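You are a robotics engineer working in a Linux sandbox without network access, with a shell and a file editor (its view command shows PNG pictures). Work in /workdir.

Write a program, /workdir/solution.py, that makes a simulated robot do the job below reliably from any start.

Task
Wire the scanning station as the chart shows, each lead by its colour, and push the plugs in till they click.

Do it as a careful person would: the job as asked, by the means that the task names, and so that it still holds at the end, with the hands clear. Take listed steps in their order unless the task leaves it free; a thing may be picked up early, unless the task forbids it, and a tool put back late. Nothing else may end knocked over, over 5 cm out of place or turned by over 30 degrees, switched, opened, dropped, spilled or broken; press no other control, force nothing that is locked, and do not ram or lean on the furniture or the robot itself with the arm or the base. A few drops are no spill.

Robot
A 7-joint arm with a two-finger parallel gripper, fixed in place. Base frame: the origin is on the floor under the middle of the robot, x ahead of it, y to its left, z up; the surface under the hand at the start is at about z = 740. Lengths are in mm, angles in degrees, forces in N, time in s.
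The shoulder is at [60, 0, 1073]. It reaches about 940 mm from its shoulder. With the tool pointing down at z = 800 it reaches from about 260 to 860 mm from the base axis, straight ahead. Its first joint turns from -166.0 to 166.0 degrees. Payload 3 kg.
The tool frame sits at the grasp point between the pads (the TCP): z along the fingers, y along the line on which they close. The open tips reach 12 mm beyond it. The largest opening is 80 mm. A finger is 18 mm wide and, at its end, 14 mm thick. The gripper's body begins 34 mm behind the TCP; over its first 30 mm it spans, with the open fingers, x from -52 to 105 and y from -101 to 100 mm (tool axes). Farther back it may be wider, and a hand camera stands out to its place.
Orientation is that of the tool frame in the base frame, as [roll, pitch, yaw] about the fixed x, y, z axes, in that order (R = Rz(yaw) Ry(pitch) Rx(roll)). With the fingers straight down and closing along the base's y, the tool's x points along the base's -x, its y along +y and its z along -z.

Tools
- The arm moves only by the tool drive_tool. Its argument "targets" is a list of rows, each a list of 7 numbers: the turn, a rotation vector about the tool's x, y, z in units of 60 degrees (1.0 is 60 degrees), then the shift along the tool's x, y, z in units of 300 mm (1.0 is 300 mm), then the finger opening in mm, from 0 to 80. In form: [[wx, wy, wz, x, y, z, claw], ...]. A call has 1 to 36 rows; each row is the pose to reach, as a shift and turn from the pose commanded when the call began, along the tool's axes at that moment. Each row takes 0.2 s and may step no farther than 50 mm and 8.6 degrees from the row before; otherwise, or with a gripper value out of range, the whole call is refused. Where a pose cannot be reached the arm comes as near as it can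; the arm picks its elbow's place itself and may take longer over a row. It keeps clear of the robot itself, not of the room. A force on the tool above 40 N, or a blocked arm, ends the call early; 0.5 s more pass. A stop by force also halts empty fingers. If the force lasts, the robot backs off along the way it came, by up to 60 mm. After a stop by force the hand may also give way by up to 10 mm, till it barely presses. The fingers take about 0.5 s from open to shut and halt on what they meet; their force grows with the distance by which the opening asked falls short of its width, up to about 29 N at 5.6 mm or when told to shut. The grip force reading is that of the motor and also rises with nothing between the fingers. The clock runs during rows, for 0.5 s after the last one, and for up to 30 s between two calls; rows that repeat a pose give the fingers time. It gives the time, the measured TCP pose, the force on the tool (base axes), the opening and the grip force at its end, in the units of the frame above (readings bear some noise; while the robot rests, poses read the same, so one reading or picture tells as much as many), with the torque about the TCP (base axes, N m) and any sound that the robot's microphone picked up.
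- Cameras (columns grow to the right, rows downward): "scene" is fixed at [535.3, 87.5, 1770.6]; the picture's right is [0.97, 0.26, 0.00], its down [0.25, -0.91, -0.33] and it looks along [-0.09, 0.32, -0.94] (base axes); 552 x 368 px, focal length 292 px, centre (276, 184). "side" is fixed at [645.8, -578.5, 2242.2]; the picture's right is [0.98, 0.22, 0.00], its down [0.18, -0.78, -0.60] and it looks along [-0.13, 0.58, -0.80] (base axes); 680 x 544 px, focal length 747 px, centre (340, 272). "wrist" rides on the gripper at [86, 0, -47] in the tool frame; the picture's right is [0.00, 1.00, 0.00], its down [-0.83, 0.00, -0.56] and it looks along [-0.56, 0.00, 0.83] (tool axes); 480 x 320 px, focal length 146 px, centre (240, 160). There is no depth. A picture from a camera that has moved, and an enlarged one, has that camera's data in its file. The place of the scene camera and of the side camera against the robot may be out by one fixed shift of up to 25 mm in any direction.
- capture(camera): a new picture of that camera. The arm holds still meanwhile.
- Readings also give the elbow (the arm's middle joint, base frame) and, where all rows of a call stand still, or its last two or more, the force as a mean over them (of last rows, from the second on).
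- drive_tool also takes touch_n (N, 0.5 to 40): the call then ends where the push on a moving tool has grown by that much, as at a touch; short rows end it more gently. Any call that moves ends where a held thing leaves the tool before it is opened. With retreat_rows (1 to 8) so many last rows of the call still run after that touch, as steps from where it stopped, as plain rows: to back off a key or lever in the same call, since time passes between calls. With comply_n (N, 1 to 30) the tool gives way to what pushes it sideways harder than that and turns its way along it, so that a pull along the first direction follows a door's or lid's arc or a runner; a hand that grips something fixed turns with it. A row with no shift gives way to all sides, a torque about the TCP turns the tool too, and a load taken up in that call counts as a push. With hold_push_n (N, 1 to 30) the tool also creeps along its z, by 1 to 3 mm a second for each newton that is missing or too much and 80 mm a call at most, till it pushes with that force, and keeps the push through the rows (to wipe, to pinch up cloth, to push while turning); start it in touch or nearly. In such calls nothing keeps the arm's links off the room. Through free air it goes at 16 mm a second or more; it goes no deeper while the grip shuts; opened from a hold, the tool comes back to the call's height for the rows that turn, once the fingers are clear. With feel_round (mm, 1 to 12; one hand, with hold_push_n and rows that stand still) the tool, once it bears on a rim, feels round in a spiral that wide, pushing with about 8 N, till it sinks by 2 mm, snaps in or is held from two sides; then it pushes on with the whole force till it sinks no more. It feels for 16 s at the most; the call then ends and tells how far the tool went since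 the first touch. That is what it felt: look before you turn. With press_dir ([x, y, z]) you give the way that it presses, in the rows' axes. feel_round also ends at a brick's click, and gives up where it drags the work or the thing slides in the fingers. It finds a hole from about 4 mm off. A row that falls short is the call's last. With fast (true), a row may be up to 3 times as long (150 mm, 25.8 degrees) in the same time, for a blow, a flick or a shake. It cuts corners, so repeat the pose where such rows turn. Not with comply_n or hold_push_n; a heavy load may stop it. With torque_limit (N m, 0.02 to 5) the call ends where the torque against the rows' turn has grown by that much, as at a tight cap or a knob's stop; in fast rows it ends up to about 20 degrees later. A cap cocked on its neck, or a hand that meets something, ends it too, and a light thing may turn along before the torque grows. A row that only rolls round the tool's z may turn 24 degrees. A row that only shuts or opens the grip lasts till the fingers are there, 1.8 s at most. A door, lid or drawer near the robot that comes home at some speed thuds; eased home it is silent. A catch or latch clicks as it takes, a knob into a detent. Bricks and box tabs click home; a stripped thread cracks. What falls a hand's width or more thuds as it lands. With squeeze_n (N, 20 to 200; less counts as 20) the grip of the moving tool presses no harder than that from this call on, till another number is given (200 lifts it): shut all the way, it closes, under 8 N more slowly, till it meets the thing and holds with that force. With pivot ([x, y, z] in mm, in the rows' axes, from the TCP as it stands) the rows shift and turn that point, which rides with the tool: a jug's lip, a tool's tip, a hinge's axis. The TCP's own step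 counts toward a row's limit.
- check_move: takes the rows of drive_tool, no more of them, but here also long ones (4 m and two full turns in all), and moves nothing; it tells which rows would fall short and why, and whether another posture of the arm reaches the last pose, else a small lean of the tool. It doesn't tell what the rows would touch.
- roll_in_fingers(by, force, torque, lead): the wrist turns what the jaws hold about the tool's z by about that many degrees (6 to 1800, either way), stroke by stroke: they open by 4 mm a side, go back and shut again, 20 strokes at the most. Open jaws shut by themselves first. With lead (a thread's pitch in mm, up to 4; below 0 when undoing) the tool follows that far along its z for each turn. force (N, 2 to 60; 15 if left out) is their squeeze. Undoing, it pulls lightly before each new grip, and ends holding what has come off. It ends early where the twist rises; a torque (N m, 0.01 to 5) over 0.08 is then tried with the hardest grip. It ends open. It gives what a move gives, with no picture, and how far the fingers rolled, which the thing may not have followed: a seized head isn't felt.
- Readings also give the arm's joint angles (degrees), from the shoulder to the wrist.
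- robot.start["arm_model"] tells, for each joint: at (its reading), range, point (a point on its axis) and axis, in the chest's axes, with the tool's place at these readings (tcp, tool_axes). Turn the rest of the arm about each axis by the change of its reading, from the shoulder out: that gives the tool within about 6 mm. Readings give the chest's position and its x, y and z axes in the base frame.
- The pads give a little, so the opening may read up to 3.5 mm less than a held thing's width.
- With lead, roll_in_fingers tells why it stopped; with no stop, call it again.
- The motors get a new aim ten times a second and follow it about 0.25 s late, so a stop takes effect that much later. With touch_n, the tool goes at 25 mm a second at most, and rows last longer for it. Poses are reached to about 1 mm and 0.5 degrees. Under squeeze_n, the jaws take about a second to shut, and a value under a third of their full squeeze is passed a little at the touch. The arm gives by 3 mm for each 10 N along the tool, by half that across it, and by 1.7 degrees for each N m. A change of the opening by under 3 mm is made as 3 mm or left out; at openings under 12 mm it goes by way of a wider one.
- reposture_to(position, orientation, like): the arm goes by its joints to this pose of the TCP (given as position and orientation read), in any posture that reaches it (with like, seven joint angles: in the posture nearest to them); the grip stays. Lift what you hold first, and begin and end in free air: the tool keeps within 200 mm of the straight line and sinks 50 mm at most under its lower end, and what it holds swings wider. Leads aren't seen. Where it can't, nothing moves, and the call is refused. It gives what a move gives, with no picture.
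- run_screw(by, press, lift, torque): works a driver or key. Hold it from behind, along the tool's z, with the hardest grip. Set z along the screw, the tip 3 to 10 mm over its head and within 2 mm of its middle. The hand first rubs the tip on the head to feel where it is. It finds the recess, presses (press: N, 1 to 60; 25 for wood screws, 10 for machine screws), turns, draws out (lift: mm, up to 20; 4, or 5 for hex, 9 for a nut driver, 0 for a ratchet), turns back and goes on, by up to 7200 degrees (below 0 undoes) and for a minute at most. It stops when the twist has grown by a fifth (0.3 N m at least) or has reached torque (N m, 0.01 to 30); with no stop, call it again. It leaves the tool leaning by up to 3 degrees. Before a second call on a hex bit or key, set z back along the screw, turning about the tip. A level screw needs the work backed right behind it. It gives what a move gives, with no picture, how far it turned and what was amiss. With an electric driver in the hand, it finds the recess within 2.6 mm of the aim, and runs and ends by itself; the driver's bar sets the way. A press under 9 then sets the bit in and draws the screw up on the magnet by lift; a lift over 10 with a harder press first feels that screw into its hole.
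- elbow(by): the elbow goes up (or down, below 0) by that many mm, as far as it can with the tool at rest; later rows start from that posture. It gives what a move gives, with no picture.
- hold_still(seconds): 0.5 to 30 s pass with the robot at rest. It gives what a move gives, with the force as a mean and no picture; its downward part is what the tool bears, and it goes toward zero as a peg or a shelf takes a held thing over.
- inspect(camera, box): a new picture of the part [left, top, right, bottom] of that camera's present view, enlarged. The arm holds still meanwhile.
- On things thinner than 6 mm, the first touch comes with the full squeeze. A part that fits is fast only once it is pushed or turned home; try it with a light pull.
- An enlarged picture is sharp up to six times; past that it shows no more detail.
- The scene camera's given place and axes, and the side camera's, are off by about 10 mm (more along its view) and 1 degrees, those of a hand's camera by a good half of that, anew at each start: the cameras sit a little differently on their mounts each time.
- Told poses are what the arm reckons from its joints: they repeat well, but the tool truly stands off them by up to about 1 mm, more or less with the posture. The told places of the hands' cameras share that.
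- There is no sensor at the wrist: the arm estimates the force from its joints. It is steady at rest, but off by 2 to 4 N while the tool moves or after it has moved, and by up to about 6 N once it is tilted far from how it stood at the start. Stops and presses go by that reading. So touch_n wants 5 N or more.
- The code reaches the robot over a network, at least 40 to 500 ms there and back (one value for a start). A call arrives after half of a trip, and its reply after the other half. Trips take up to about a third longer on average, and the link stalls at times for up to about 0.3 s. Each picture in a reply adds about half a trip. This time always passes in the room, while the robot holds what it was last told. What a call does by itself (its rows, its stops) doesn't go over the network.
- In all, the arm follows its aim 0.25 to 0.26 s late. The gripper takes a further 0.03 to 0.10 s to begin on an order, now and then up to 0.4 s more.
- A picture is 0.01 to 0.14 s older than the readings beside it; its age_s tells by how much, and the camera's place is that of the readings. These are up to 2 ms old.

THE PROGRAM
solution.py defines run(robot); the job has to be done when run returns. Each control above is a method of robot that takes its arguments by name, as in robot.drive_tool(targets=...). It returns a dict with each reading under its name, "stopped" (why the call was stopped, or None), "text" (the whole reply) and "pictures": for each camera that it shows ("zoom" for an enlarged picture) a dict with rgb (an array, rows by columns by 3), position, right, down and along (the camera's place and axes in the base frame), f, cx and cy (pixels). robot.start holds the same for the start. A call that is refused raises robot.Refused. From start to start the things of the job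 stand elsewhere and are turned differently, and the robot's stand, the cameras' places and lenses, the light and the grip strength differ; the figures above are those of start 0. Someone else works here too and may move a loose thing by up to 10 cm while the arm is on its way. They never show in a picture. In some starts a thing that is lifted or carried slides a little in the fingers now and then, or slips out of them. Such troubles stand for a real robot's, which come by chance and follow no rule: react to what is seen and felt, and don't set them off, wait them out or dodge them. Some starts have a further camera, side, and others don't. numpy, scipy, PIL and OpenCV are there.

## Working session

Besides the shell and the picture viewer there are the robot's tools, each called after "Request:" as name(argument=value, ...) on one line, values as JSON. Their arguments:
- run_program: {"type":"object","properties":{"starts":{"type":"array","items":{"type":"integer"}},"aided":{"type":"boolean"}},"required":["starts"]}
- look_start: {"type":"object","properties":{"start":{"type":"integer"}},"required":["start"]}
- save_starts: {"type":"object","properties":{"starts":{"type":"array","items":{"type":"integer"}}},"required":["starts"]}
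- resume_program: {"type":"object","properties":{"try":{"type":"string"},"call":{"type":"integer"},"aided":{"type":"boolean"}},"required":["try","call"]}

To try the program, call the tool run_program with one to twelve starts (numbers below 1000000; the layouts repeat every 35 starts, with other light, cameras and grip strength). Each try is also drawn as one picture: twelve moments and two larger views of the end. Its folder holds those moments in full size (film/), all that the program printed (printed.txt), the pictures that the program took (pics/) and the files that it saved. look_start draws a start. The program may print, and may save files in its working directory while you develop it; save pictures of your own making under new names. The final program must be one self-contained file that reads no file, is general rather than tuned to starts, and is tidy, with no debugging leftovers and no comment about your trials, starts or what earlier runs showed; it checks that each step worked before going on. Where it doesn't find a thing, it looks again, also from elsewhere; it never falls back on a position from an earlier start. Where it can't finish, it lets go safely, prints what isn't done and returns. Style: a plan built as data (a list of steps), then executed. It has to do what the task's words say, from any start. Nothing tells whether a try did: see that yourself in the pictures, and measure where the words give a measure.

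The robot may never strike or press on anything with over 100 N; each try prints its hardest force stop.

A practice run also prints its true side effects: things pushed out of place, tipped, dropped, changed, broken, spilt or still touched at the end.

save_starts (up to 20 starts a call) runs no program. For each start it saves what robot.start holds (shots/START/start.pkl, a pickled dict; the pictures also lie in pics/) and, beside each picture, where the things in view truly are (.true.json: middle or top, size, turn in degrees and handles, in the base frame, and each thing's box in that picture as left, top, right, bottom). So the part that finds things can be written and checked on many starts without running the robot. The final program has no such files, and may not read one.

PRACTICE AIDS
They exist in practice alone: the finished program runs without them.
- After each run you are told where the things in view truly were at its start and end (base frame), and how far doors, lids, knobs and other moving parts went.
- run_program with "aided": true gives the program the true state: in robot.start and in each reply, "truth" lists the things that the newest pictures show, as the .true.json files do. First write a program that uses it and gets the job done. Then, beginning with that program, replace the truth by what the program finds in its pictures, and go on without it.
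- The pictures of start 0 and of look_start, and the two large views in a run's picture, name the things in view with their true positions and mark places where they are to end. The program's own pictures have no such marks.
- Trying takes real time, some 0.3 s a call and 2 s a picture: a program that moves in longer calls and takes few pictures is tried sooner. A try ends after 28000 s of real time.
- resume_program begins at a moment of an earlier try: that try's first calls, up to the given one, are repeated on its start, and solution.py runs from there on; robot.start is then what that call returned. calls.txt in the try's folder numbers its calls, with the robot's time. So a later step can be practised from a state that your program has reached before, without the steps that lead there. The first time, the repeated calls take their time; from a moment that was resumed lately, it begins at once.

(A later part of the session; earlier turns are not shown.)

View /workdir/v/s.png

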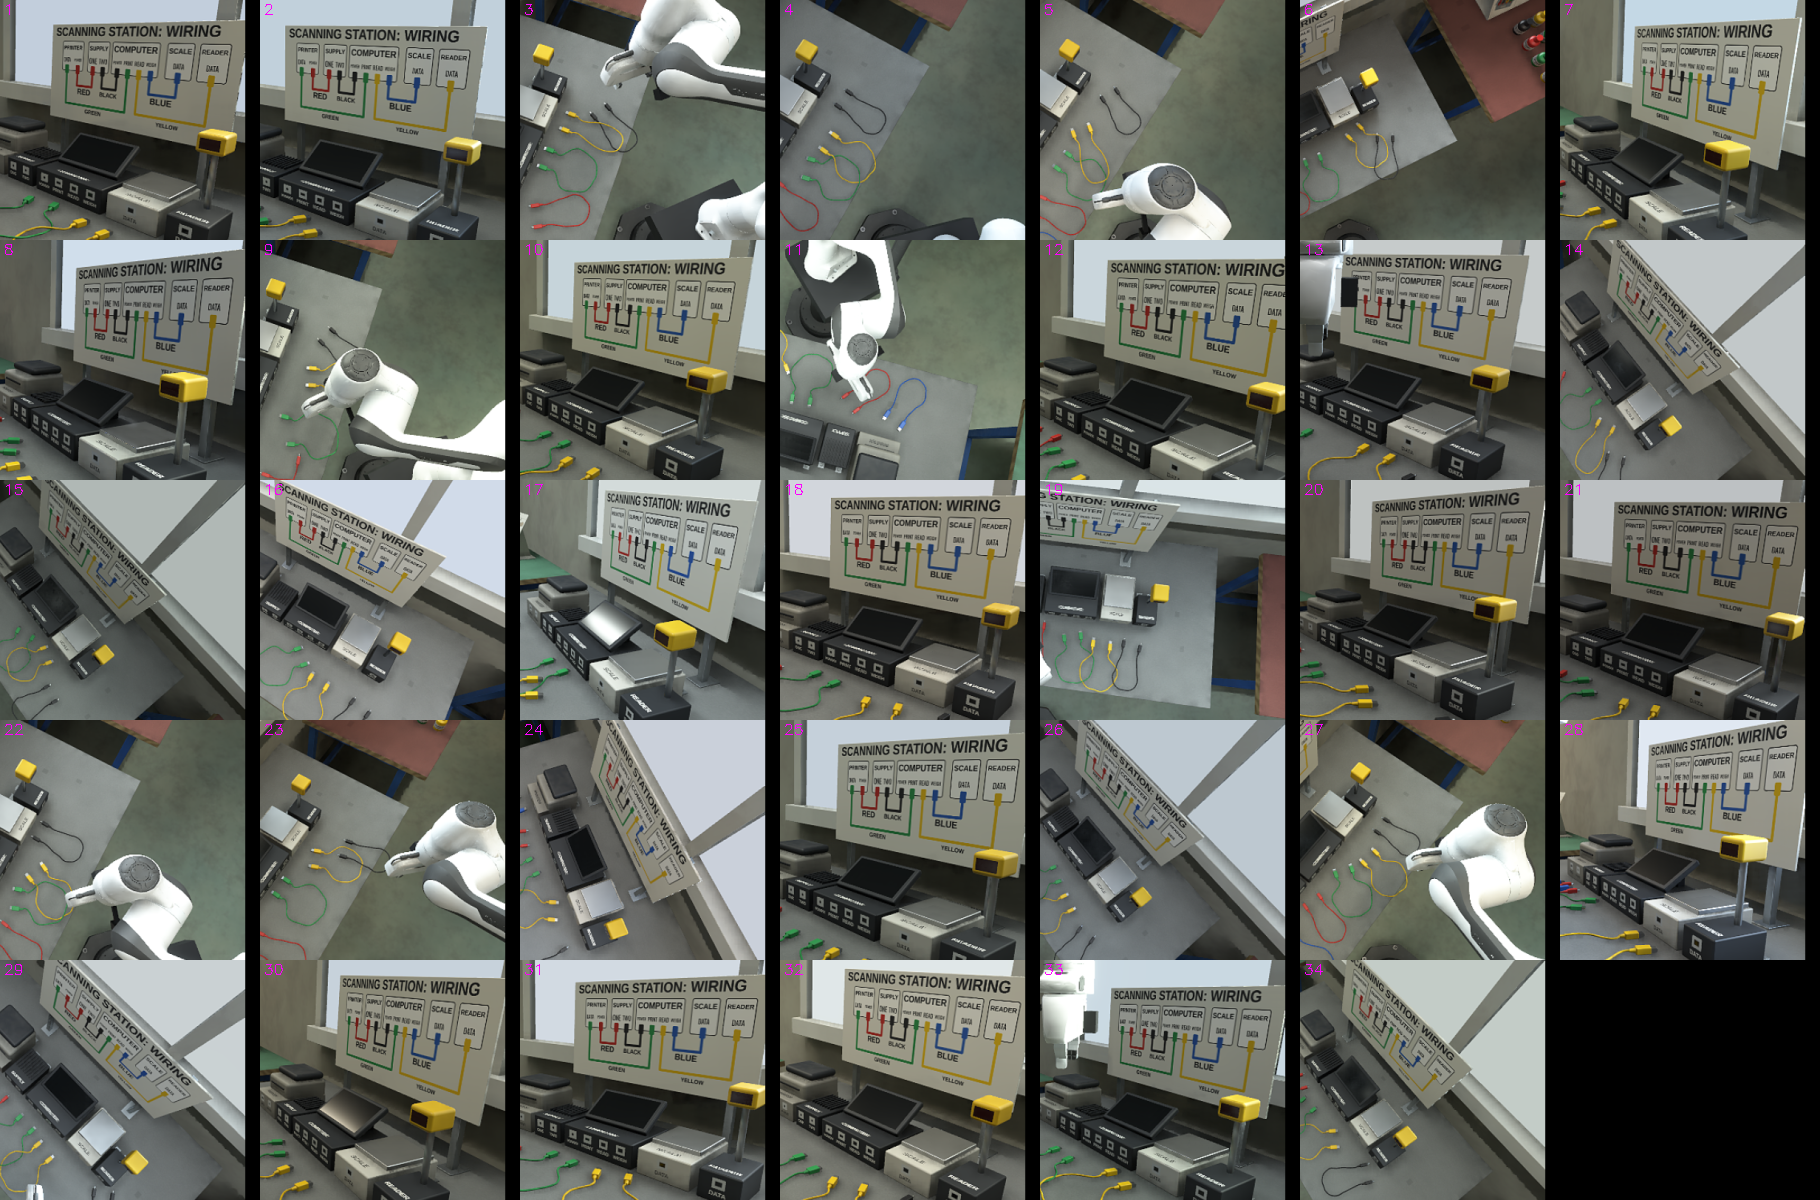

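```bash
cd /workdir; ls; wc -l src/*; cat src/build.sh; cat src/a_head.py src/b_station.py
```

```text
O.dat
base.py
e1.py
e2.py
e3.py
final.py
firsts.py
geo.py
lg.sh
m1.py
m2.py
m3.py
m4.py
mont.py
pics
plugs.dat
pp.py
pv.py
runs
shots
show.py
solution.py
src
st.py
start0
sv.py
svs.py
t1.py
v
  251 src/a_head.py
  108 src/b_station.py
    5 src/build.sh
  317 src/c_vision.py
  260 src/d_hand.py
   23 src/dev_collect.py
   29 src/dv.py
  267 src/e_plan.py
    4 src/ed.py
    7 src/mk.sh
   13 src/t10.py
   10 src/t11.py
   10 src/t2.py
   22 src/t3.py
   10 src/t4.py
   11 src/t5.py
   15 src/t6.py
   14 src/t7.py
   11 src/t8.py
   41 src/t9.py
   15 src/x1.py
    6 src/x2.py
    9 src/x3.py
   14 src/x4.py
   66 src/z_dev.py
    6 src/z_resume.py
 1544 total
#!/bin/bash
cd /workdir/src
cat a_head.py b_station.py c_vision.py d_hand.py e_plan.py > ../final.py
if [ "$1" = final ]; then cp ../final.py ../solution.py; else cat ../final.py z_dev.py > ../solution.py; fi
python -m pyflakes ../final.py 2>/dev/null; python -c "import ast;ast.parse(open('/workdir/solution.py').read())"
"""Wire the scanning station: every lead into the two sockets that the chart gives its colour.

Once the row of sockets is found, all places are in the station's frame: the origin lies on
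the bench under the PRINT socket, x points into the devices, y to the left, z up.
Lengths are in mm, angles in degrees, forces in N.
"""
import itertools
import math
from collections import namedtuple

import cv2
import numpy as np
from scipy import ndimage
from scipy.optimize import least_squares
from scipy.spatial.transform import Rotation

# ---------------------------------------------------------------- the equipment

Socket = namedtuple("Socket", "y hole framed")      # framed: a light plate on a dark device
SOCKETS = {
    "printer DATA": Socket(334.2, "flat", False),
    "printer POWER": Socket(269.1, "round", False),
    "supply ONE": Socket(180.9, "round", True),
    "supply TWO": Socket(127.1, "round", True),
    "computer POWER": Socket(52.1, "round", True),
    "computer PRINT": Socket(0.0, "flat", True),
    "computer READ": Socket(-52.0, "square", True),
    "computer WEIGH": Socket(-104.0, "square", True),
    "scale DATA": Socket(-216.1, "square", False),
    "reader DATA": Socket(-338.8, "square", True),
}
HOLES = {"round": (6.6, 6.6), "flat": (13.4, 5.8), "square": (13.1, 9.0)}
SOCKET_HEIGHT = 42.3
DEVICE_HEIGHT = 65.0
DEVICE_SPAN = (-382.0, 376.0)
BENCH_EDGE = -303.0
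BENCH_LEVEL = 740.0

Shape = namedtuple("Shape", "width height tip")
PLUGS = {
    "red": Shape(13, 13, 10),
    "black": Shape(13, 13, 10),
    "green": Shape(17, 12, 9),
    "yellow": Shape(16, 14, 13),
    "blue": Shape(16, 14, 13),
}
HUES = {"red": (-25, 28, 50), "yellow": (52, 74, 120), "green": (130, 172, 210), "blue": (215, 252, 300)}
HALF_BODY = 15.0
BOOT_LENGTH, BOOT_RADII = 12.0, (4.0, 2.8)
EDGE_RADIUS = 1.6
CORD_WIDTH = 4.5

SHOULDER = np.array([60.0, 0.0])
CAMERA_PLACE = np.array([86.0, 0.0, -47.0])
CAMERA_AXES = np.array([[0, -0.8265, -0.5628], [1, 0, 0], [0, -0.5628, 0.8265]])
UP = np.array([0.0, 0.0, 1.0])
FACING_DOWN = np.diag([-1.0, 1.0, -1.0])


class Setback(Exception):
    """A step did not work this time."""


# ---------------------------------------------------------------- geometry

def vec(x, y, z=0.0):
    return np.array([x, y, z], float)


def toward(heading):
    return vec(math.cos(math.radians(heading)), math.sin(math.radians(heading)))


def bearing(direction):
    return math.degrees(math.atan2(direction[1], direction[0]))


def wrap(angle):
    return (angle + 180) % 360 - 180


def turn(rotation_vector):
    return Rotation.from_rotvec(rotation_vector, degrees=True).as_matrix()


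def tool_axes(heading, lean=0.0, roll=0.0):
    """Fingers down, the camera behind them; a positive lean swings the fingertips forward."""
    return Rotation.from_euler("ZYX", (heading, -lean, roll), degrees=True).as_matrix() @ FACING_DOWN


def box_corners(centre, half):
    return centre + np.array(list(itertools.product((-1, 1), repeat=3))) * half


def beside_devices(y, margin):
    return (y < DEVICE_SPAN[0] - margin) | (y > DEVICE_SPAN[1] + margin)


class View:
    """A wrist picture and the camera that took it."""

    def __init__(self, picture, arm):
        self.picture = picture
        self.rgb = picture["rgb"].astype(np.float32)
        self.f = picture["f"]
        self.centre = np.array([picture["cx"], picture["cy"]], float)
        self.place(arm.frame, arm.origin, arm.mount)

    def place(self, frame, origin, mount):
        axes = np.column_stack([self.picture[k] for k in ("right", "down", "along")])
        self.eye = frame.T @ (self.picture["position"] + axes @ mount[:3] - origin)
        self.axes = frame.T @ axes @ turn(mount[3:])

    def project(self, points):
        local = (points - self.eye) @ self.axes
        return self.centre + self.f * local[..., :2] / np.maximum(local[..., 2:], 1e-3)

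    def sample(self, image, points, outside=np.nan):
        pixels = np.clip(self.project(points) - 0.5, -1e4, 1e4).astype(np.float32)
        return cv2.remap(image, pixels[..., 0], pixels[..., 1], cv2.INTER_LINEAR,
                         borderMode=cv2.BORDER_CONSTANT, borderValue=(outside,) * 4)


# ---------------------------------------------------------------- the arm

class Arm:
    """Moves and pictures in a frame of choice; keeps track of the commanded pose."""

    def __init__(self, robot):
        self.robot = robot
        self.reply = robot.start
        self.frame, self.origin, self.mount = np.eye(3), UP * BENCH_LEVEL, np.zeros(6)
        self.opening = min(80.0, robot.start["finger_gap"])
        self.aim = self.measured()
        self.sounds = []

    def measured(self):
        axes = Rotation.from_euler("xyz", self.reply["orientation"], degrees=True).as_matrix()
        return np.array(self.reply["position"], float), axes

    @property
    def position(self):
        return self.frame.T @ (self.measured()[0] - self.origin)

    @property
    def axes(self):
        return self.frame.T @ self.measured()[1]

    @property
    def target(self):
        return self.frame.T @ (self.aim[0] - self.origin)

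    @property
    def angles(self):
        heading, dip, roll = Rotation.from_matrix(self.frame.T @ self.aim[1] @ FACING_DOWN).as_euler("ZYX", True)
        return self.unwound(heading, self.target), -dip, roll

    @property
    def heading(self):
        return self.angles[0]

    @property
    def lean(self):
        return self.angles[1]

    @property
    def gap(self):
        return self.reply["finger_gap"]

    def azimuth(self, position):
        return bearing(self.origin + self.frame @ position) - bearing(self.frame[:, 0])

    def unwound(self, heading, position):
        """The heading as the last joint counts it at this place."""
        middle = self.azimuth(position) + 45
        return middle + wrap(heading - middle)

    def nearest_heading(self, heading, position):
        """The heading itself, or the nearest one that the last joint allows."""
        middle = self.azimuth(position) + 45
        return middle + np.clip(wrap(heading - middle), -155, 155)

    def can_reach(self, position, heading=0.0, lean=0.0):
        wrist = self.origin + self.frame @ (position - 200 * tool_axes(heading, lean)[:, 2])
        return (230 < np.linalg.norm(wrist[:2] - SHOULDER) < 788
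                and abs(wrap(self.nearest_heading(heading, position) - heading)) < 0.1)

    def within_reach(self, position, heading=0.0, lean=0.0):
        """The place itself, or the nearest one on the way from it to the middle of the arm's range."""
        outward = toward(self.azimuth(position))
        return next((position - outward * k for k in sorted(range(-100, 300, 5), key=abs)
                     if self.can_reach(position - outward * k, heading, lean)), position)

    def resume(self):
        """Count further moves from where the tool is, if that is not where it was sent."""
        place, axes = self.measured()
        twist = Rotation.from_matrix(axes.T @ self.aim[1]).magnitude()
        if np.linalg.norm(place - self.aim[0]) > 1.2 or math.degrees(twist) > 0.6:
            self.aim = place, axes

    def drive(self, rows, **options):
        self.reply = self.robot.drive_tool(targets=rows, **options)
        if self.reply.get("heard"):
            self.sounds.append(str(self.reply["heard"]))
        if self.reply["stopped"]:
            self.aim = self.measured()
        return not self.reply["stopped"]

    def go(self, position=None, heading=None, lean=None, opening=None, roll=0.0, step=45.0, rest=0, **options):
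        """Move in a straight line; tell whether the move ran to its end."""
        position = self.target if position is None else position
        heading = self.heading if heading is None else self.unwound(heading, position)
        lean = self.lean if lean is None else lean
        self.opening = self.opening if opening is None else opening
        begin, end = np.r_[self.target, self.angles], np.r_[position, heading, lean, roll]
        span = end - begin
        count = math.ceil(max(1, np.linalg.norm(span[:3]) / step, np.linalg.norm(span[3:]) / 7))
        poses = [(self.origin + self.frame @ p[:3], self.frame @ tool_axes(*p[3:]))
                 for p in np.linspace(begin, end, count + 1)[1:]]
        poses += poses[-1:] * rest
        for first in range(0, len(poses), 24):
            batch = poses[first:first + 24]
            place, axes = self.aim
            rows = [[*(Rotation.from_matrix(axes.T @ a).as_rotvec(degrees=True) / 60).tolist(),
                     *(axes.T @ (p - place) / 300).tolist(), float(self.opening)] for p, a in batch]
            if not self.drive(rows, **options):
                return False
            self.aim = batch[-1]
        return True

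    def travel(self, position, heading=0.0, lean=0.0, opening=None):
        """Move the empty hand through free air, where it has to end as commanded."""
        if not self.go(position, heading, lean, opening):
            raise Setback("the arm met something on its way")
        self.resume()

    def look(self, points=None):
        """A picture from the wrist, enlarged to the given points."""
        if points is None:
            return View(self.robot.capture(camera="wrist")["pictures"]["wrist"], self)
        lens = self.robot.start["pictures"]["wrist"]
        size = np.array(lens["rgb"].shape[1::-1])
        local = ((points - self.position) @ self.axes - CAMERA_PLACE) @ CAMERA_AXES
        pixels = [lens["cx"], lens["cy"]] + lens["f"] * local[:, :2] / np.maximum(local[:, 2:], 1)
        low, high = np.clip(pixels.min(0) - 4, 0, size), np.clip(pixels.max(0) + 4, 0, size)
        extent = np.ceil(size * np.clip(((high - low) / size).max(), 1 / 6, 1))
        corner = np.clip(np.round((low + high - extent) / 2), 0, size - extent)
        box = [int(v) for v in (*corner, *(corner + extent))]
        return View(self.robot.inspect(camera="wrist", box=box)["pictures"]["zoom"], self)


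# ---------------------------------------------------------------- finding the station

def socket_place(name):
    return vec(0, SOCKETS[name].y, SOCKET_HEIGHT)


def find_row(view):
    """Search a picture for the row of framed sockets: (share that matches, origin, heading)."""
    shade = np.log(view.rgb.min(2) + 12)
    cell = 3.0
    ahead, across = np.arange(90, 600, cell), np.arange(-660, 661, cell)
    framed = [round(s.y / cell) for s in SOCKETS.values() if s.framed]
    facing = bearing(view.axes[:, 1] + view.axes[:, 2])
    best = (0.0, None, None)
    for heading in facing + np.arange(-60, 61):
        floor = (view.eye * [1, 1, 0] + ahead[:, None, None] * toward(heading)
                 + across[None, :, None] * toward(heading + 90))
        hole, under, over, case = (view.sample(shade, floor + UP * (SOCKET_HEIGHT + rise))
                                   for rise in (0, -7.5, 7.5, 17))
        plate = (np.roll(hole, 3, 1) + np.roll(hole, -3, 1) + under + over) / 4
        case = np.maximum(np.maximum(np.roll(hole, 7, 1), np.roll(hole, -7, 1)), case)
        match = np.nan_to_num(np.clip(np.minimum(plate - case, 3 * (plate - hole)), 0, 0.5)) * 2
        match = (cv2.dilate(match, np.ones((3, 3))) + 0.2 * match) / 1.2
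        total = np.mean([np.roll(match, -shift, 1) for shift in framed], 0)
        peak = np.unravel_index(total.argmax(), total.shape)
        if total[peak] > best[0]:
            best = (float(total[peak]), floor[peak], heading)
    return best


def socket_pattern(socket, cell):
    size = (32, 28) if socket.framed else (23, 19)
    y, z = np.meshgrid(*(np.arange(-n / 2 + cell / 8, n / 2, cell / 4) for n in size))
    width, height = HOLES[socket.hole]
    if socket.hole == "round":
        outside = np.hypot(y, z) - width / 2
    else:
        outside = np.maximum(abs(y) - width / 2, abs(z) - height / 2)
    pattern = np.where(outside < 0, 0.25, np.where(outside < 0.7, 0.75, 1.0)).astype(np.float32)
    pattern[(abs(y) > 13) | (abs(z) > 11)] = 0.2
    return cv2.resize(pattern, None, fx=0.25, fy=0.25, interpolation=cv2.INTER_AREA)


def match_socket(view, name, search, cell=0.25):
    """The pixel at which an empty socket shows, or None."""
    pattern = socket_pattern(SOCKETS[name], cell)
    margin = round(search / cell)
    z, y = ((np.arange(n + 2 * margin) - (n - 1) / 2 - margin) * cell for n in pattern.shape)
    face = socket_place(name) + y[None, :, None] * vec(0, 1) + z[:, None, None] * UP
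    score = cv2.matchTemplate(view.sample(view.rgb.mean(2), face, 0.0), pattern, cv2.TM_CCOEFF_NORMED)
    row, column = np.unravel_index(score.argmax(), score.shape)
    if score.max() < 0.8 or max(abs(row - margin), abs(column - margin)) == margin:
        return None
    return view.project(socket_place(name) + vec(0, column - margin, row - margin) * cell)


def fit_station(arm, views, search):
    """Refine the station's frame and the camera's seat on the hand; count the sightings that agree."""
    sightings = []
    for view, names in views:
        view.place(arm.frame, arm.origin, arm.mount)
        found = ((name, match_socket(view, name, search)) for name in names)
        sightings += [(view, socket_place(name), pixel) for name, pixel in found if pixel is not None]

    def misses(v):
        for view, _ in views:
            view.place(turn(UP * v[3]), v[:3], v[4:])
        seen = [(view.project(place) - pixel) / view.f * np.linalg.norm(place - view.eye)
                for view, place, pixel in sightings]
        expected = np.r_[(v[2] - BENCH_LEVEL) / 3, v[4:7] / 6, v[7:] / 0.6] * 0.5
        return np.concatenate([expected, *seen])

    fit = least_squares(misses, np.r_[arm.origin, bearing(arm.frame[:, 0]), arm.mount],
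                        loss="soft_l1", f_scale=0.4)
    arm.origin, arm.frame, arm.mount = fit.x[:3], turn(UP * fit.x[3]), fit.x[4:]
    return int(np.sum(np.linalg.norm(fit.fun[7:].reshape(-1, 2), axis=1) < 1.0))


def measure_station(arm):
    """Look at the sockets from several sides; tell whether they are where the frame says."""
    views = []
    for y, heading, distance, height, lean in [
            (-26, 0, 130, 210, 0), (-26, 40, 110, 160, 0), (-26, 0, 80, 140, 0), (-26, -40, 110, 160, 0),
            (-26, 0, 90, 120, 22), (-270, 0, 90, 170, 0), (150, 0, 90, 170, 0), (290, 0, 90, 170, 0)]:
        arm.travel(vec(0, y, height) - toward(heading) * distance, heading, lean)
        names = [name for name, socket in SOCKETS.items() if abs(socket.y - y) < 125]
        corners = np.concatenate([box_corners(socket_place(name), vec(0, 28, 28)) for name in names])
        views.append((arm.look(corners), names))
    fit_station(arm, views, 20)
    return fit_station(arm, views, 8) >= 0.6 * sum(len(names) for _, names in views)


def find_station(arm):
    """Face the row of sockets, looking round if need be, and make the station's frame the arm's."""
    share, origin, _ = find_row(View(arm.robot.start["pictures"]["wrist"], arm))
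    first = bearing(origin if share > 0.65 else arm.position)
    for change, distance in itertools.product((0, -30, 30, -65, 65), (470, 400)):
        arm.frame, arm.origin, arm.mount = np.eye(3), UP * BENCH_LEVEL, np.zeros(6)
        arm.travel(arm.target * [1, 1, 0] + UP * max(arm.target[2], 270), arm.heading)
        arm.travel(toward(first + change) * distance + UP * 270, first + change)
        share, origin, heading = find_row(arm.look())
        if share > 0.6:
            arm.frame, arm.origin = turn(UP * heading), origin + UP * BENCH_LEVEL
            if measure_station(arm):
                return
    raise Setback("the row of sockets was not found")
```

```bash
cd /workdir; cat src/d_hand.py
```

```text
# ---------------------------------------------------------------- handling a plug

Grip = namedtuple("Grip", "position heading lean opening slide")   # slide: come down so far behind
Site = namedtuple("Site", "plug obstacles neighbours")

HAND_OUTLINE = np.array([[x, y, -34] for x in (-27, 27) for y in range(-100, 101, 20)]
                        + [[x, y, z] for x, z in ((-52, -46), (105, -34)) for y in (-45, 0, 45)]
                        + [[x, y, 12] for x in (-10, 10) for y in (-32, 32)], float)
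LEANS = (0, 7, 14)
LANE = -220.0


def clear_of_devices(position, heading, lean):
    x, y, z = (position + HAND_OUTLINE @ tool_axes(heading, lean).T).T
    return bool(np.all((x < -5) | (x < 40) & (beside_devices(y, 6) | (z > DEVICE_HEIGHT + 3))))


def within_room(arm, position, heading, lean):
    return arm.can_reach(position, heading, lean) and clear_of_devices(position, heading, lean)


def choose_grip(arm, site, leans, failed, backwards=False):
    """The grip that keeps the fingers clearest of other things, or None if there is no room for one."""
    plug = site.plug
    along = bearing(plug.axes[:, 0])
    bottom = max(0.0, plug.position[2] - height_of(plug) / 2 - 1.5)
    middle = plug.position - 2 * toward(along)
    choices = []
    for lean, skew, slide, margin in itertools.product(
            leans, (0, -10, 10, -20, 20, -30, 30), (0, 10, 20, 30), (6, 10, 14, 22)):
        heading = along + skew + 180 * backwards
        opening = width_of(plug) + margin + 0.45 * abs(skew)

        def zones(points):
            u, v, _ = ((points - middle) @ turn(UP * heading)).T
            return abs(u + slide) < 11, (u > -slide - 11) & (u < 11), abs(v) < opening / 2, abs(v) < opening / 2 + 15

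        _, swept, _, abreast = zones(site.neighbours)
        if np.sum(swept & abreast) > 8 or (slide and (skew or backwards)):
            continue
        landing, swept, inside, abreast = zones(site.obstacles)
        tips = max(bottom + 2.5, 4.8 if np.sum(swept & abreast) > 8 else 0)
        position = middle * [1, 1, 0] + UP * (tips + 12 + 0.13 * lean)
        if not all(within_room(arm, position - back * toward(heading), heading, lean) for back in (0, slide)):
            continue
        weights = np.select([landing & inside, landing & abreast, swept & inside, swept & abreast], [3, 0.7, 0.8, 0.2])
        cost = (weights[site.obstacles[:, 2] > tips + 1].sum() + 0.3 * weights.sum() * (tips > bottom + 2.5)
                + lean + abs(skew) + 0.8 * slide + 0.8 * abs(margin - 14)
                + 80 * sum(abs(opening - old.opening) < 3 and slide == old.slide for old in failed))
        choices.append((cost, Grip(position, heading, lean, opening, slide)))
    return min(choices, key=lambda choice: choice[0], default=(None, None))[1]


def choose_pinch(arm, survey, plug):
    """A grip on a free stretch of the cord behind a plug, or None."""
    cord = survey.cord(plug, 150)
    crowd = np.maximum(survey.others(plug.colour), survey.leads[plug.colour])
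    choices = []
    for k, lean, backwards in itertools.product(range(4, len(cord) - 3), LEANS, (0, 1)):
        heading = bearing(cord[k - 3] - cord[k + 3]) + 180 * backwards
        position = cord[k] + UP * (13 + 0.13 * lean)
        if cord[k, 0] > BENCH_EDGE + 12 and within_room(arm, position, heading, lean):
            beside = np.delete(grid(cord[k], heading, 13, 28), np.s_[21:36], 0)
            cost = survey.at(crowd, beside).sum() + 3 * k + lean + 20 * backwards
            choices.append((cost, Grip(position, heading, lean, 24.0, 0)))
    return min(choices, key=lambda choice: choice[0], default=(None, None))[1]


class Hand:
    """Takes plugs up, carries them, lays them down and pushes them home."""

    def __init__(self, arm):
        self.arm = arm
        self.white = np.ones(3, np.float32)
        self.held = None            # the plug between the fingers, in the tool's frame

    def rise(self, height=125.0):
        arm = self.arm
        if arm.target[2] < height - 1:
            arm.travel(arm.target * [1, 1, 0] + UP * height, arm.heading, arm.lean)

    def view_from_above(self, place, offset, half):
        """A picture of a box about a place, from a camera at about that offset from it."""
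        arm = self.arm
        eye = place * [1, 1, 0] + offset
        lean = -12 if eye[0] < -165 else 0
        position = eye - tool_axes(0, lean) @ CAMERA_PLACE
        position[0] = min(position[0], -45)
        self.rise()
        arm.travel(arm.within_reach(position, 0, lean), 0, lean, opening=50)
        return paint(arm.look(box_corners(place, half)), self.white)

    def survey(self, aside=0.0):
        arm, views = self.arm, []
        self.rise()
        for y in sorted((340 + aside, aside, aside - 340), reverse=arm.target[1] > 0):
            arm.travel(arm.within_reach(vec(-110, y, 290), 0, -15), 0, -15, opening=50)
            views.append(arm.look(box_corners(vec(-160, y), vec(145, 225))))
        self.white = white_balance(views[1])
        return Survey([paint(view, self.white) for view in views])

    def close_survey(self, survey, colours):
        """A closer look at some leads of a survey, with what hangs of them over the bench's edge."""
        points = np.concatenate([survey.lead(colour) for colour in colours])
        low, high = points.min(0) - vec(20, 30), points.max(0) + vec(20, 30)
        if low[0] < BENCH_EDGE - 25:
            low[0] = BENCH_EDGE - 130
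        view = self.view_from_above((low + high) / 2, vec(-30, 0, 340), (high - low) / 2)
        return Survey([view], survey.found)

    def examine(self, guess):
        """Look closely at a spotted plug: its exact pose, and what stands round it."""
        views = [self.view_from_above(guess.position + UP * 6, offset, vec(45, 45, 12))
                 for offset in (vec(-85, 70, 230), vec(-85, -70, 230), vec(15, 0, 230))][::-1]
        quality, plug = measure_plug(views, guess)
        return Site(plug, obstacles_round(views, plug), neighbours_of(views[0], plug)) if quality > 0.45 else None

    def close_on(self, grip, width, thing):
        arm = self.arm
        landing = grip.position - grip.slide * toward(grip.heading)
        arm.travel(landing * [1, 1, 0] + UP * 110, grip.heading, grip.lean, grip.opening)
        arm.travel(landing + UP * 45, grip.heading, grip.lean)
        if arm.go(landing + UP * 18, step=10, touch_n=9):
            arm.go(landing, step=2.5, touch_n=9)
        if grip.slide and arm.position[2] < landing[2] + 2.5:
            arm.go(grip.position, step=5, touch_n=9)
        if np.linalg.norm(arm.position - grip.position) > 3:
            raise Setback(f"something kept the fingers from the {thing}")
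        arm.go(opening=0, rest=2)
        if not -3.5 < arm.gap - width < 1.0:
            arm.go(opening=grip.opening, rest=2)
            raise Setback(f"the fingers did not close on the {thing} alone")

    def tug(self, colour, pinch, place):
        """Pinch a cord and draw it to a place, so that its plug trails out of a tight spot."""
        arm = self.arm
        self.close_on(pinch, CORD_WIDTH, f"{colour} cord")
        for goal in (arm.target + UP * 12, place + UP * 26, place + UP * 16):
            if not arm.go(goal, step=10, touch_n=8):
                break
        self.let_go()

    def take(self, plug, grip):
        arm = self.arm
        self.close_on(grip, width_of(plug), f"{plug.colour} plug")
        along = plug.axes[:, 0] @ toward(grip.heading)
        pitch = math.degrees(math.asin(plug.axes[2, 0]))
        axes = turn(UP * (grip.heading + 180 * (along < 0))) @ turn([0, -pitch * (abs(pitch) > 2.5), 0])
        middle = plug.position.copy()
        middle[2] = max(middle[2] - 1, height_of(plug) / 2)
        self.held = plug._replace(position=(middle - arm.position) @ arm.axes * [1, 0, 1], axes=arm.axes.T @ axes)

    def carry(self, position, heading=None, lean=None, step=25.0, limit=11):
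        arm = self.arm
        heading = None if heading is None else arm.nearest_heading(heading, position)
        arrived = arm.go(position, heading, lean, step=step, touch_n=limit)
        if arm.gap < 6:
            colour, self.held = self.held.colour, None
            raise Setback(f"the {colour} plug slipped out of the fingers")
        if not arrived:
            raise Setback(f"the {self.held.colour} lead caught on something")

    def lift(self, height):
        """Draw the plug back a little, out from under whatever lies on its tip, and raise it."""
        arm = self.arm
        back = -12 * arm.axes @ self.held.axes[:, 0] * [1, 1, 0]
        if not clear_of_devices(arm.target + back, arm.heading, arm.lean):
            back = np.zeros(3)
        self.carry(arm.target + back + UP * 4)
        self.carry(arm.target * [1, 1, 0] + UP * height)

    def review(self):
        """Look at the held plug, and note where it now sits between the fingers."""
        arm = self.arm
        guess = self.held._replace(position=arm.position + arm.axes @ self.held.position,
                                   axes=arm.axes @ self.held.axes)
        view = paint(arm.look(box_corners(guess.position, vec(22, 22, 13))), self.white)
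        quality, plug = fit_plug([view], guess, (1, 1, 1, 0.7, 2, 0.7), (2, 1.5, 1, 0.7))
        slipped = fit_plug([view], guess, (4, 1, 4, 0.7, 10, 0.7), (6, 4, 3, 2, 1.2, 0.7))
        if slipped[0] > quality + (0.12 if guess.colour == "black" else 0.02):
            quality, plug = slipped
        if quality > 0.45:
            self.held = plug._replace(position=(plug.position - arm.position) @ arm.axes * [1, 0, 1],
                                      axes=arm.axes.T @ plug.axes)

    def level_lean(self):
        """The lean at which the held plug lies level."""
        tip = self.held.axes[:, 0]
        return math.degrees(math.atan2(tip[2], abs(tip[0])))

    def let_go(self):
        arm = self.arm
        arm.go(opening=arm.gap + 13, rest=2)
        self.held = None
        arm.resume()
        arm.go(arm.target + UP * 30, step=10, touch_n=11)

    def lower(self):
        """Set the held plug down where the hand is."""
        arm = self.arm
        lean = float(np.clip(self.level_lean(), -10, 14))
        below = -(tool_axes(0, lean) @ self.held.position)[2] + max(PLUGS[self.held.colour][:2]) / 2
        floor = arm.target * [1, 1, 0] + UP * max(below, 14.5 + 0.13 * abs(lean))
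        if arm.go(floor + UP * 12, lean=lean, step=10, touch_n=8):
            arm.go(floor, step=2.5, touch_n=8)
        self.let_go()

    def lay_down(self, place, heading=0.0):
        """Lay the held plug at a place, by default with its tip toward the devices."""
        self.carry(place + UP * self.arm.target[2], heading + 180 * (self.held.axes[0, 0] > 0))
        self.lower()

    def tip_over(self, place, way):
        """Roll the held plug past its edge just above a place, and let it settle on its flat side."""
        arm = self.arm
        self.carry(place + UP * 62, 0 if self.held.axes[0, 0] < 0 else 180, 0)
        if arm.go(roll=45 * way, touch_n=11):
            arm.go(opening=45, roll=45 * way, rest=3)
            self.held = None
            arm.go(arm.target - 45 * arm.axes[:, 2], roll=45 * way, step=15)

    def press(self, seat, front):
        """Feel for the socket and push the held plug in, rocking it if it sticks; tell whether it clicked."""
        arm = self.arm

        def clicked_after(*pose, **options):
            arm.go(*pose, rest=4, press_dir=(arm.axes.T @ vec(1, 0)).tolist(), **options)
            return any("snap" in sound or "click" in sound for sound in arm.sounds)

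        arm.sounds.clear()
        if clicked_after(hold_push_n=25, feel_round=5):
            return True
        if arm.position[0] < seat[0] - PLUGS[self.held.colour].tip + 2.5 or arm.gap < 6:
            return False
        arm.resume()
        lean, pivot = arm.lean, arm.target + arm.axes @ front
        return any(clicked_after(pivot - tool_axes(0, lean + rock) @ front, 0, lean + rock, step=1, hold_push_n=28)
                   for rock in (0, 3, 7, 0, -3, -7, 0))

    def plug_in(self, name):
        """From in front of a socket and above it: push the held plug home and let go."""
        arm, tip = self.arm, PLUGS[self.held.colour].tip
        for _ in range(3):
            self.review()
            lean = self.level_lean()
            front = self.held.position + HALF_BODY * self.held.axes[:, 0]
            seat = socket_place(name) - tool_axes(0, lean) @ front
            if not (-10 < lean < 20 and seat[0] < -11 and arm.can_reach(seat, 0, lean)):
                raise Setback(f"the {self.held.colour} plug sits badly in the fingers")
            self.carry(seat - vec(tip + 14, 0), 0, lean, step=10)
            self.carry(seat - vec(tip + 3, 0), step=10)
            if self.press(seat, front):
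                self.let_go()
                return
            self.carry(arm.target - vec(tip + 12, 0), step=3, limit=35)
            arm.resume()
            self.carry(seat - vec(tip + 20, 0), step=5)
        raise Setback(f"the {self.held.colour} plug did not click into {name}")
```

```bash
cd /workdir; cat src/e_plan.py
```

```text
# ---------------------------------------------------------------- the job

Park = namedtuple("Park", "colour side beyond")             # side: 1 left, -1 right
Connect = namedtuple("Connect", "colour socket side lane_end", defaults=[None])

# Blue and black have the longest way to go and would end under the other cords, so they wait
# at the ends of the bench and come last, along a lane in front of what is plugged in by then.
PLAN = [
    Park("blue", 1, 395),
    Park("black", -1, 395),
    Connect("red", "printer POWER", 1),
    Connect("red", "supply ONE", 1),
    Connect("green", "printer DATA", 1),
    Connect("green", "computer PRINT", 1),
    Connect("yellow", "reader DATA", -1),
    Connect("yellow", "computer READ", -1),
    Connect("blue", "scale DATA", -1, lane_end=-230),
    Connect("blue", "computer WEIGH", -1),
    Connect("black", "supply TWO", 1, lane_end=320),
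    Connect("black", "computer POWER", 1),
]
CONNECTIONS = [step for step in PLAN if isinstance(step, Connect)]
ATTEMPTS, ROUNDS = 8, 3


class Job:
    def __init__(self, arm):
        self.arm, self.hand = arm, Hand(arm)
        self.filled = {}            # socket: colour
        self.settled = set()        # leads that are not shifted for the sake of others
        self.survey = None
        self.current = False        # whether nothing was touched since the survey
        self.taken = None           # the latest plug taken up, as it lay
        self.failures, self.failed_grips, self.phantoms = 0, [], []
        self.ways = itertools.cycle((1, -1))

    def look_over(self):
        if not self.current:
            self.survey = self.hand.survey((0, 0, 90, -90)[self.failures % 4])
            self.current = True

    def loose(self, colour, side):
        """The loose plugs of a lead in the latest survey, the one farthest to that side first."""
        plugs = [plug for plug in self.survey.plugs(colour)
                 if all(np.linalg.norm(plug.position - place) > 10 for place in self.phantoms)]
        plugs = plugs[:2 - list(self.filled.values()).count(colour)]
        return sorted(plugs, key=lambda plug: -side * plug.position[1])

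    def foremost(self, colour, side):
        """How far to that side the farther plug of a lead lies."""
        return max(side * plug.position[1] for plug in self.survey.plugs(colour)[:2])

    def free_place(self, wish, plug, usable=lambda place: True):
        neighbours = [other for other in self.loose(plug.colour, 1)
                      if np.linalg.norm(other.position - plug.position) > 15]

        def suits(place):
            arched = place[0] > -170 and any(abs(place[1] - SOCKETS[name].y) < 40 for name in self.filled)
            return not arched and self.arm.can_reach(place, 0, -3) and usable(place)

        return self.survey.clearing(wish, plug.colour, neighbours, suits)

    def tug(self, plug):
        pinch = choose_pinch(self.arm, self.survey, plug)
        if pinch is not None:
            slack = np.linalg.norm(pinch.position - plug.position)
            wish = plug.position + (slack + 50) * toward(bearing(pinch.position - plug.position))
            place = self.free_place(wish, plug, lambda place: np.linalg.norm(place - plug.position) > slack + 40
                                    and within_room(self.arm, place + UP * 16, pinch.heading, pinch.lean))
            self.hand.tug(plug.colour, pinch, place)

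    def pick_up(self, guess, leans=LEANS, flat=False):
        """Take a plug from behind; one that can't be taken so is first brought to a better place."""
        arm, hand, failed = self.arm, self.hand, self.failed_grips
        self.current = False
        site = hand.examine(guess)
        if site is None:
            self.phantoms.append(guess.position)
            raise Setback(f"the {guess.colour} plug is not where it was seen")
        plug = site.plug
        proper = choose_grip(arm, site, leans, failed)
        grip = proper or choose_grip(arm, site, LEANS, failed) or choose_grip(arm, site, LEANS, failed, backwards=True)
        if grip is None or len(failed) >= 2:
            failed.clear()
            self.tug(plug)
            raise Setback(f"the hand had no room to take the {plug.colour} plug")
        failed.append(grip)
        hand.take(plug, grip)
        failed.clear()
        self.taken = plug
        if not proper or (flat and (plug.on_side or not -9 < hand.level_lean() < 17)):
            place = self.free_place(vec(-180, 0.9 * plug.position[1]), plug, lambda place: place[0] < -140)
            hand.lift(50)
            if plug.on_side:
                hand.tip_over(place, next(self.ways))
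            else:
                hand.lay_down(place)
            raise Setback(f"the {plug.colour} plug lay awkwardly")

    def unhook(self, pair, colours):
        """Take the plug whose cord runs first over and then under the other lead, and lay it inside that one."""
        choices = [(crossings[0].distance, plug, other, crossings[-1].point)
                   for colour, other in (colours, colours[::-1]) for plug in pair.plugs(colour)[:2]
                   if (crossings := pair.crossings(plug, other)) and crossings[0].on_top]
        if not choices:
            raise Setback("the {} and {} leads are tangled".format(*colours))
        _, plug, other, anchor = min(choices, key=lambda choice: choice[0])
        wish = np.mean([end.position - 55 * end.axes[:, 0] for end in pair.plugs(other)[:2]], 0)
        place = self.free_place(wish, plug,
                                lambda place: pair.encloses(other, place) != pair.encloses(other, plug.position))
        self.pick_up(plug)
        self.hand.lift(65)
        self.hand.lay_down(place, np.clip(bearing(place - anchor), -40, 40))

    def next_aside(self, step, other):
        """The step that has to come first for two leads to part cleanly, if any."""
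        colours = (step.colour, other)
        for _ in range(3):
            if not self.survey.uppermost(*colours):
                return None
            pair = self.hand.close_survey(self.survey, colours)
            tops = pair.uppermost(*colours)
            if len(tops) < 2:
                break
            self.unhook(pair, colours)
            self.look_over()
        if len(tops) != 1:
            return None
        top, under = colours if step.colour in tops else colours[::-1]
        away = 1 if pair.lead(top)[:, 1].mean() > pair.lead(under)[:, 1].mean() else -1
        if any(pair.encloses(top, plug.position) for plug in pair.plugs(under)[:2]) and top == step.colour:
            return Park(top, away, self.foremost(under, away) + 45)
        if top == other:
            reach = (away * pair.lead(under)[:, 1]).max() if away == step.side else self.foremost(under, away)
            excess = reach - (away * pair.lead(top)[:, 1]).min()
            if excess > 15:
                return Park(top, away, min(excess + 50, 220) - self.foremost(top, -away))
        return None

    def clear_way(self, step):
        """Part the lead of a step from those that it would drag along."""
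        for other in PLUGS:
            for _ in range(2 * (other not in self.settled)):
                aside = self.insist(self.next_aside, step, other)
                if aside is None:
                    break
                self.carry_out(aside)
                self.settled.discard(other)

    def park(self, step):
        """Lay both plugs of a lead beyond a line to one side, the outer one first."""
        def short_of(limit):
            return [plug for plug in self.loose(step.colour, step.side) if step.side * plug.position[1] < limit]

        for _ in range(3):
            if not short_of(step.beyond):
                break
            both = len(short_of(step.beyond + 60)) == len(self.loose(step.colour, step.side))
            limit = step.beyond + 60 * both
            plug = short_of(limit)[0]
            place = self.free_place(vec(-140, step.side * (limit + 30 + 10 * both)), plug,
                                    lambda place: step.side * place[1] > limit + 12)
            self.pick_up(plug)
            self.hand.lift(55)
            self.hand.lay_down(place)
            self.look_over()
        if short_of(step.beyond) or (len(self.loose(step.colour, step.side)) < 2 and self.failures < 3):
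            raise Setback(f"the {step.colour} lead may still be in the way")

    def connect(self, step):
        arm, hand, socket = self.arm, self.hand, socket_place(step.socket)
        partner = next(other.socket for other in CONNECTIONS if other.colour == step.colour and other != step)
        plugs = self.loose(step.colour, np.sign(socket[1] - SOCKETS[partner].y))
        if not plugs:
            self.phantoms.clear()
            raise Setback(f"no loose {step.colour} plug is in sight")
        leans = [lean for lean in LEANS if arm.can_reach(socket - vec(12, 0), 0, lean - 2)] or LEANS[-1:]
        self.pick_up(plugs[self.failures // 4 % len(plugs)], leans, flat=True)
        way = socket[1] - arm.target[1]
        height = 85.0 if self.filled else 60.0
        if step.lane_end and abs(way) > 340 and partner not in self.filled:
            hand.lift(40)
            hand.carry(vec(LANE, arm.target[1] + math.copysign(70, way), 40), math.copysign(35, way))
            hand.carry(vec(LANE, step.lane_end, 40), math.copysign(65, way))
            hand.carry(vec(LANE + 40, (socket[1] + step.lane_end) / 2, height), math.copysign(20, way))
        else:
            hand.lift(height)
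            if abs(wrap(arm.heading)) > 45:
                hand.carry(vec(min(arm.target[0], -130), arm.target[1] + way / 3, height), 0)
        hand.carry(vec(-62, socket[1], height), 0)
        hand.plug_in(step.socket)
        self.filled[step.socket] = step.colour

    def recover(self):
        """After a setback: lay down what the hand holds, and take the hand up."""
        arm, hand = self.arm, self.hand
        self.current = False
        if hand.held is not None:
            try:
                place = self.free_place(arm.target * [1, 1, 0], self.taken)
                hand.carry(vec(min(arm.target[0], -70), arm.target[1], max(arm.target[2], 70)))
                hand.lay_down(place)
            except Setback:
                if hand.held is not None:
                    hand.lower()
        elif arm.target[2] < 80:
            arm.go(opening=max(arm.gap, 26), rest=1)
        arm.go(arm.target * [1, 1, 0] + UP * max(arm.target[2], 125))

    def insist(self, action, *arguments):
        """Try an action till it works, from a fresh survey each time."""
        self.failed_grips, self.phantoms = [], []
        for self.failures in range(ATTEMPTS):
            try:
                self.look_over()
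                return action(*arguments)
            except Setback as setback:
                print(f"Trying again: {setback}.")
                self.recover()
        return None

    def carry_out(self, step):
        if step.colour not in self.settled:
            self.settled.add(step.colour)
            self.clear_way(step)
        self.insist(self.park if isinstance(step, Park) else self.connect, step)

    def seated(self, name, colour):
        """Look whether a plug of this colour sits in a socket, right up to its shoulder."""
        home = Plug(colour, socket_place(name) - vec(HALF_BODY, 0), np.eye(3), False)
        views = []
        for aside, needed in ((0, 0.65), (-70, 0.5), (70, 0.4)):
            views.append(self.hand.view_from_above(home.position, vec(-125, aside, 240), vec(28, 24, 10)))
            quality, plug = fit_plug(views, home, (5, 1.5, 0.7, 1, 2, 2), (6, 4, 3, 2, 1.2, 0.8))
            if quality > needed and plug.position[0] > home.position[0] - 2:
                return True
        return False

    def execute(self):
        steps = PLAN
        for _ in range(ROUNDS):
            for step in steps:
                self.carry_out(step)
            for name in SOCKETS:
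                if name in self.filled and not self.seated(name, self.filled[name]):
                    print(f"The plug in {name} has come loose.")
                    del self.filled[name]
            steps = self.undone()
            if not steps:
                return

    def undone(self):
        return [step for step in CONNECTIONS if step.socket not in self.filled]


def run(robot):
    arm = Arm(robot)
    job = Job(arm)
    try:
        find_station(arm)
        job.execute()
        job.hand.rise(220)
    except (Setback, robot.Refused) as trouble:
        print(f"Stopped: {trouble}.")
        job.recover()
    missing = [f"{step.colour} to {step.socket}" for step in job.undone()]
    print("Not done: " + ", ".join(missing) if missing else "All ten plugs are home.")
```

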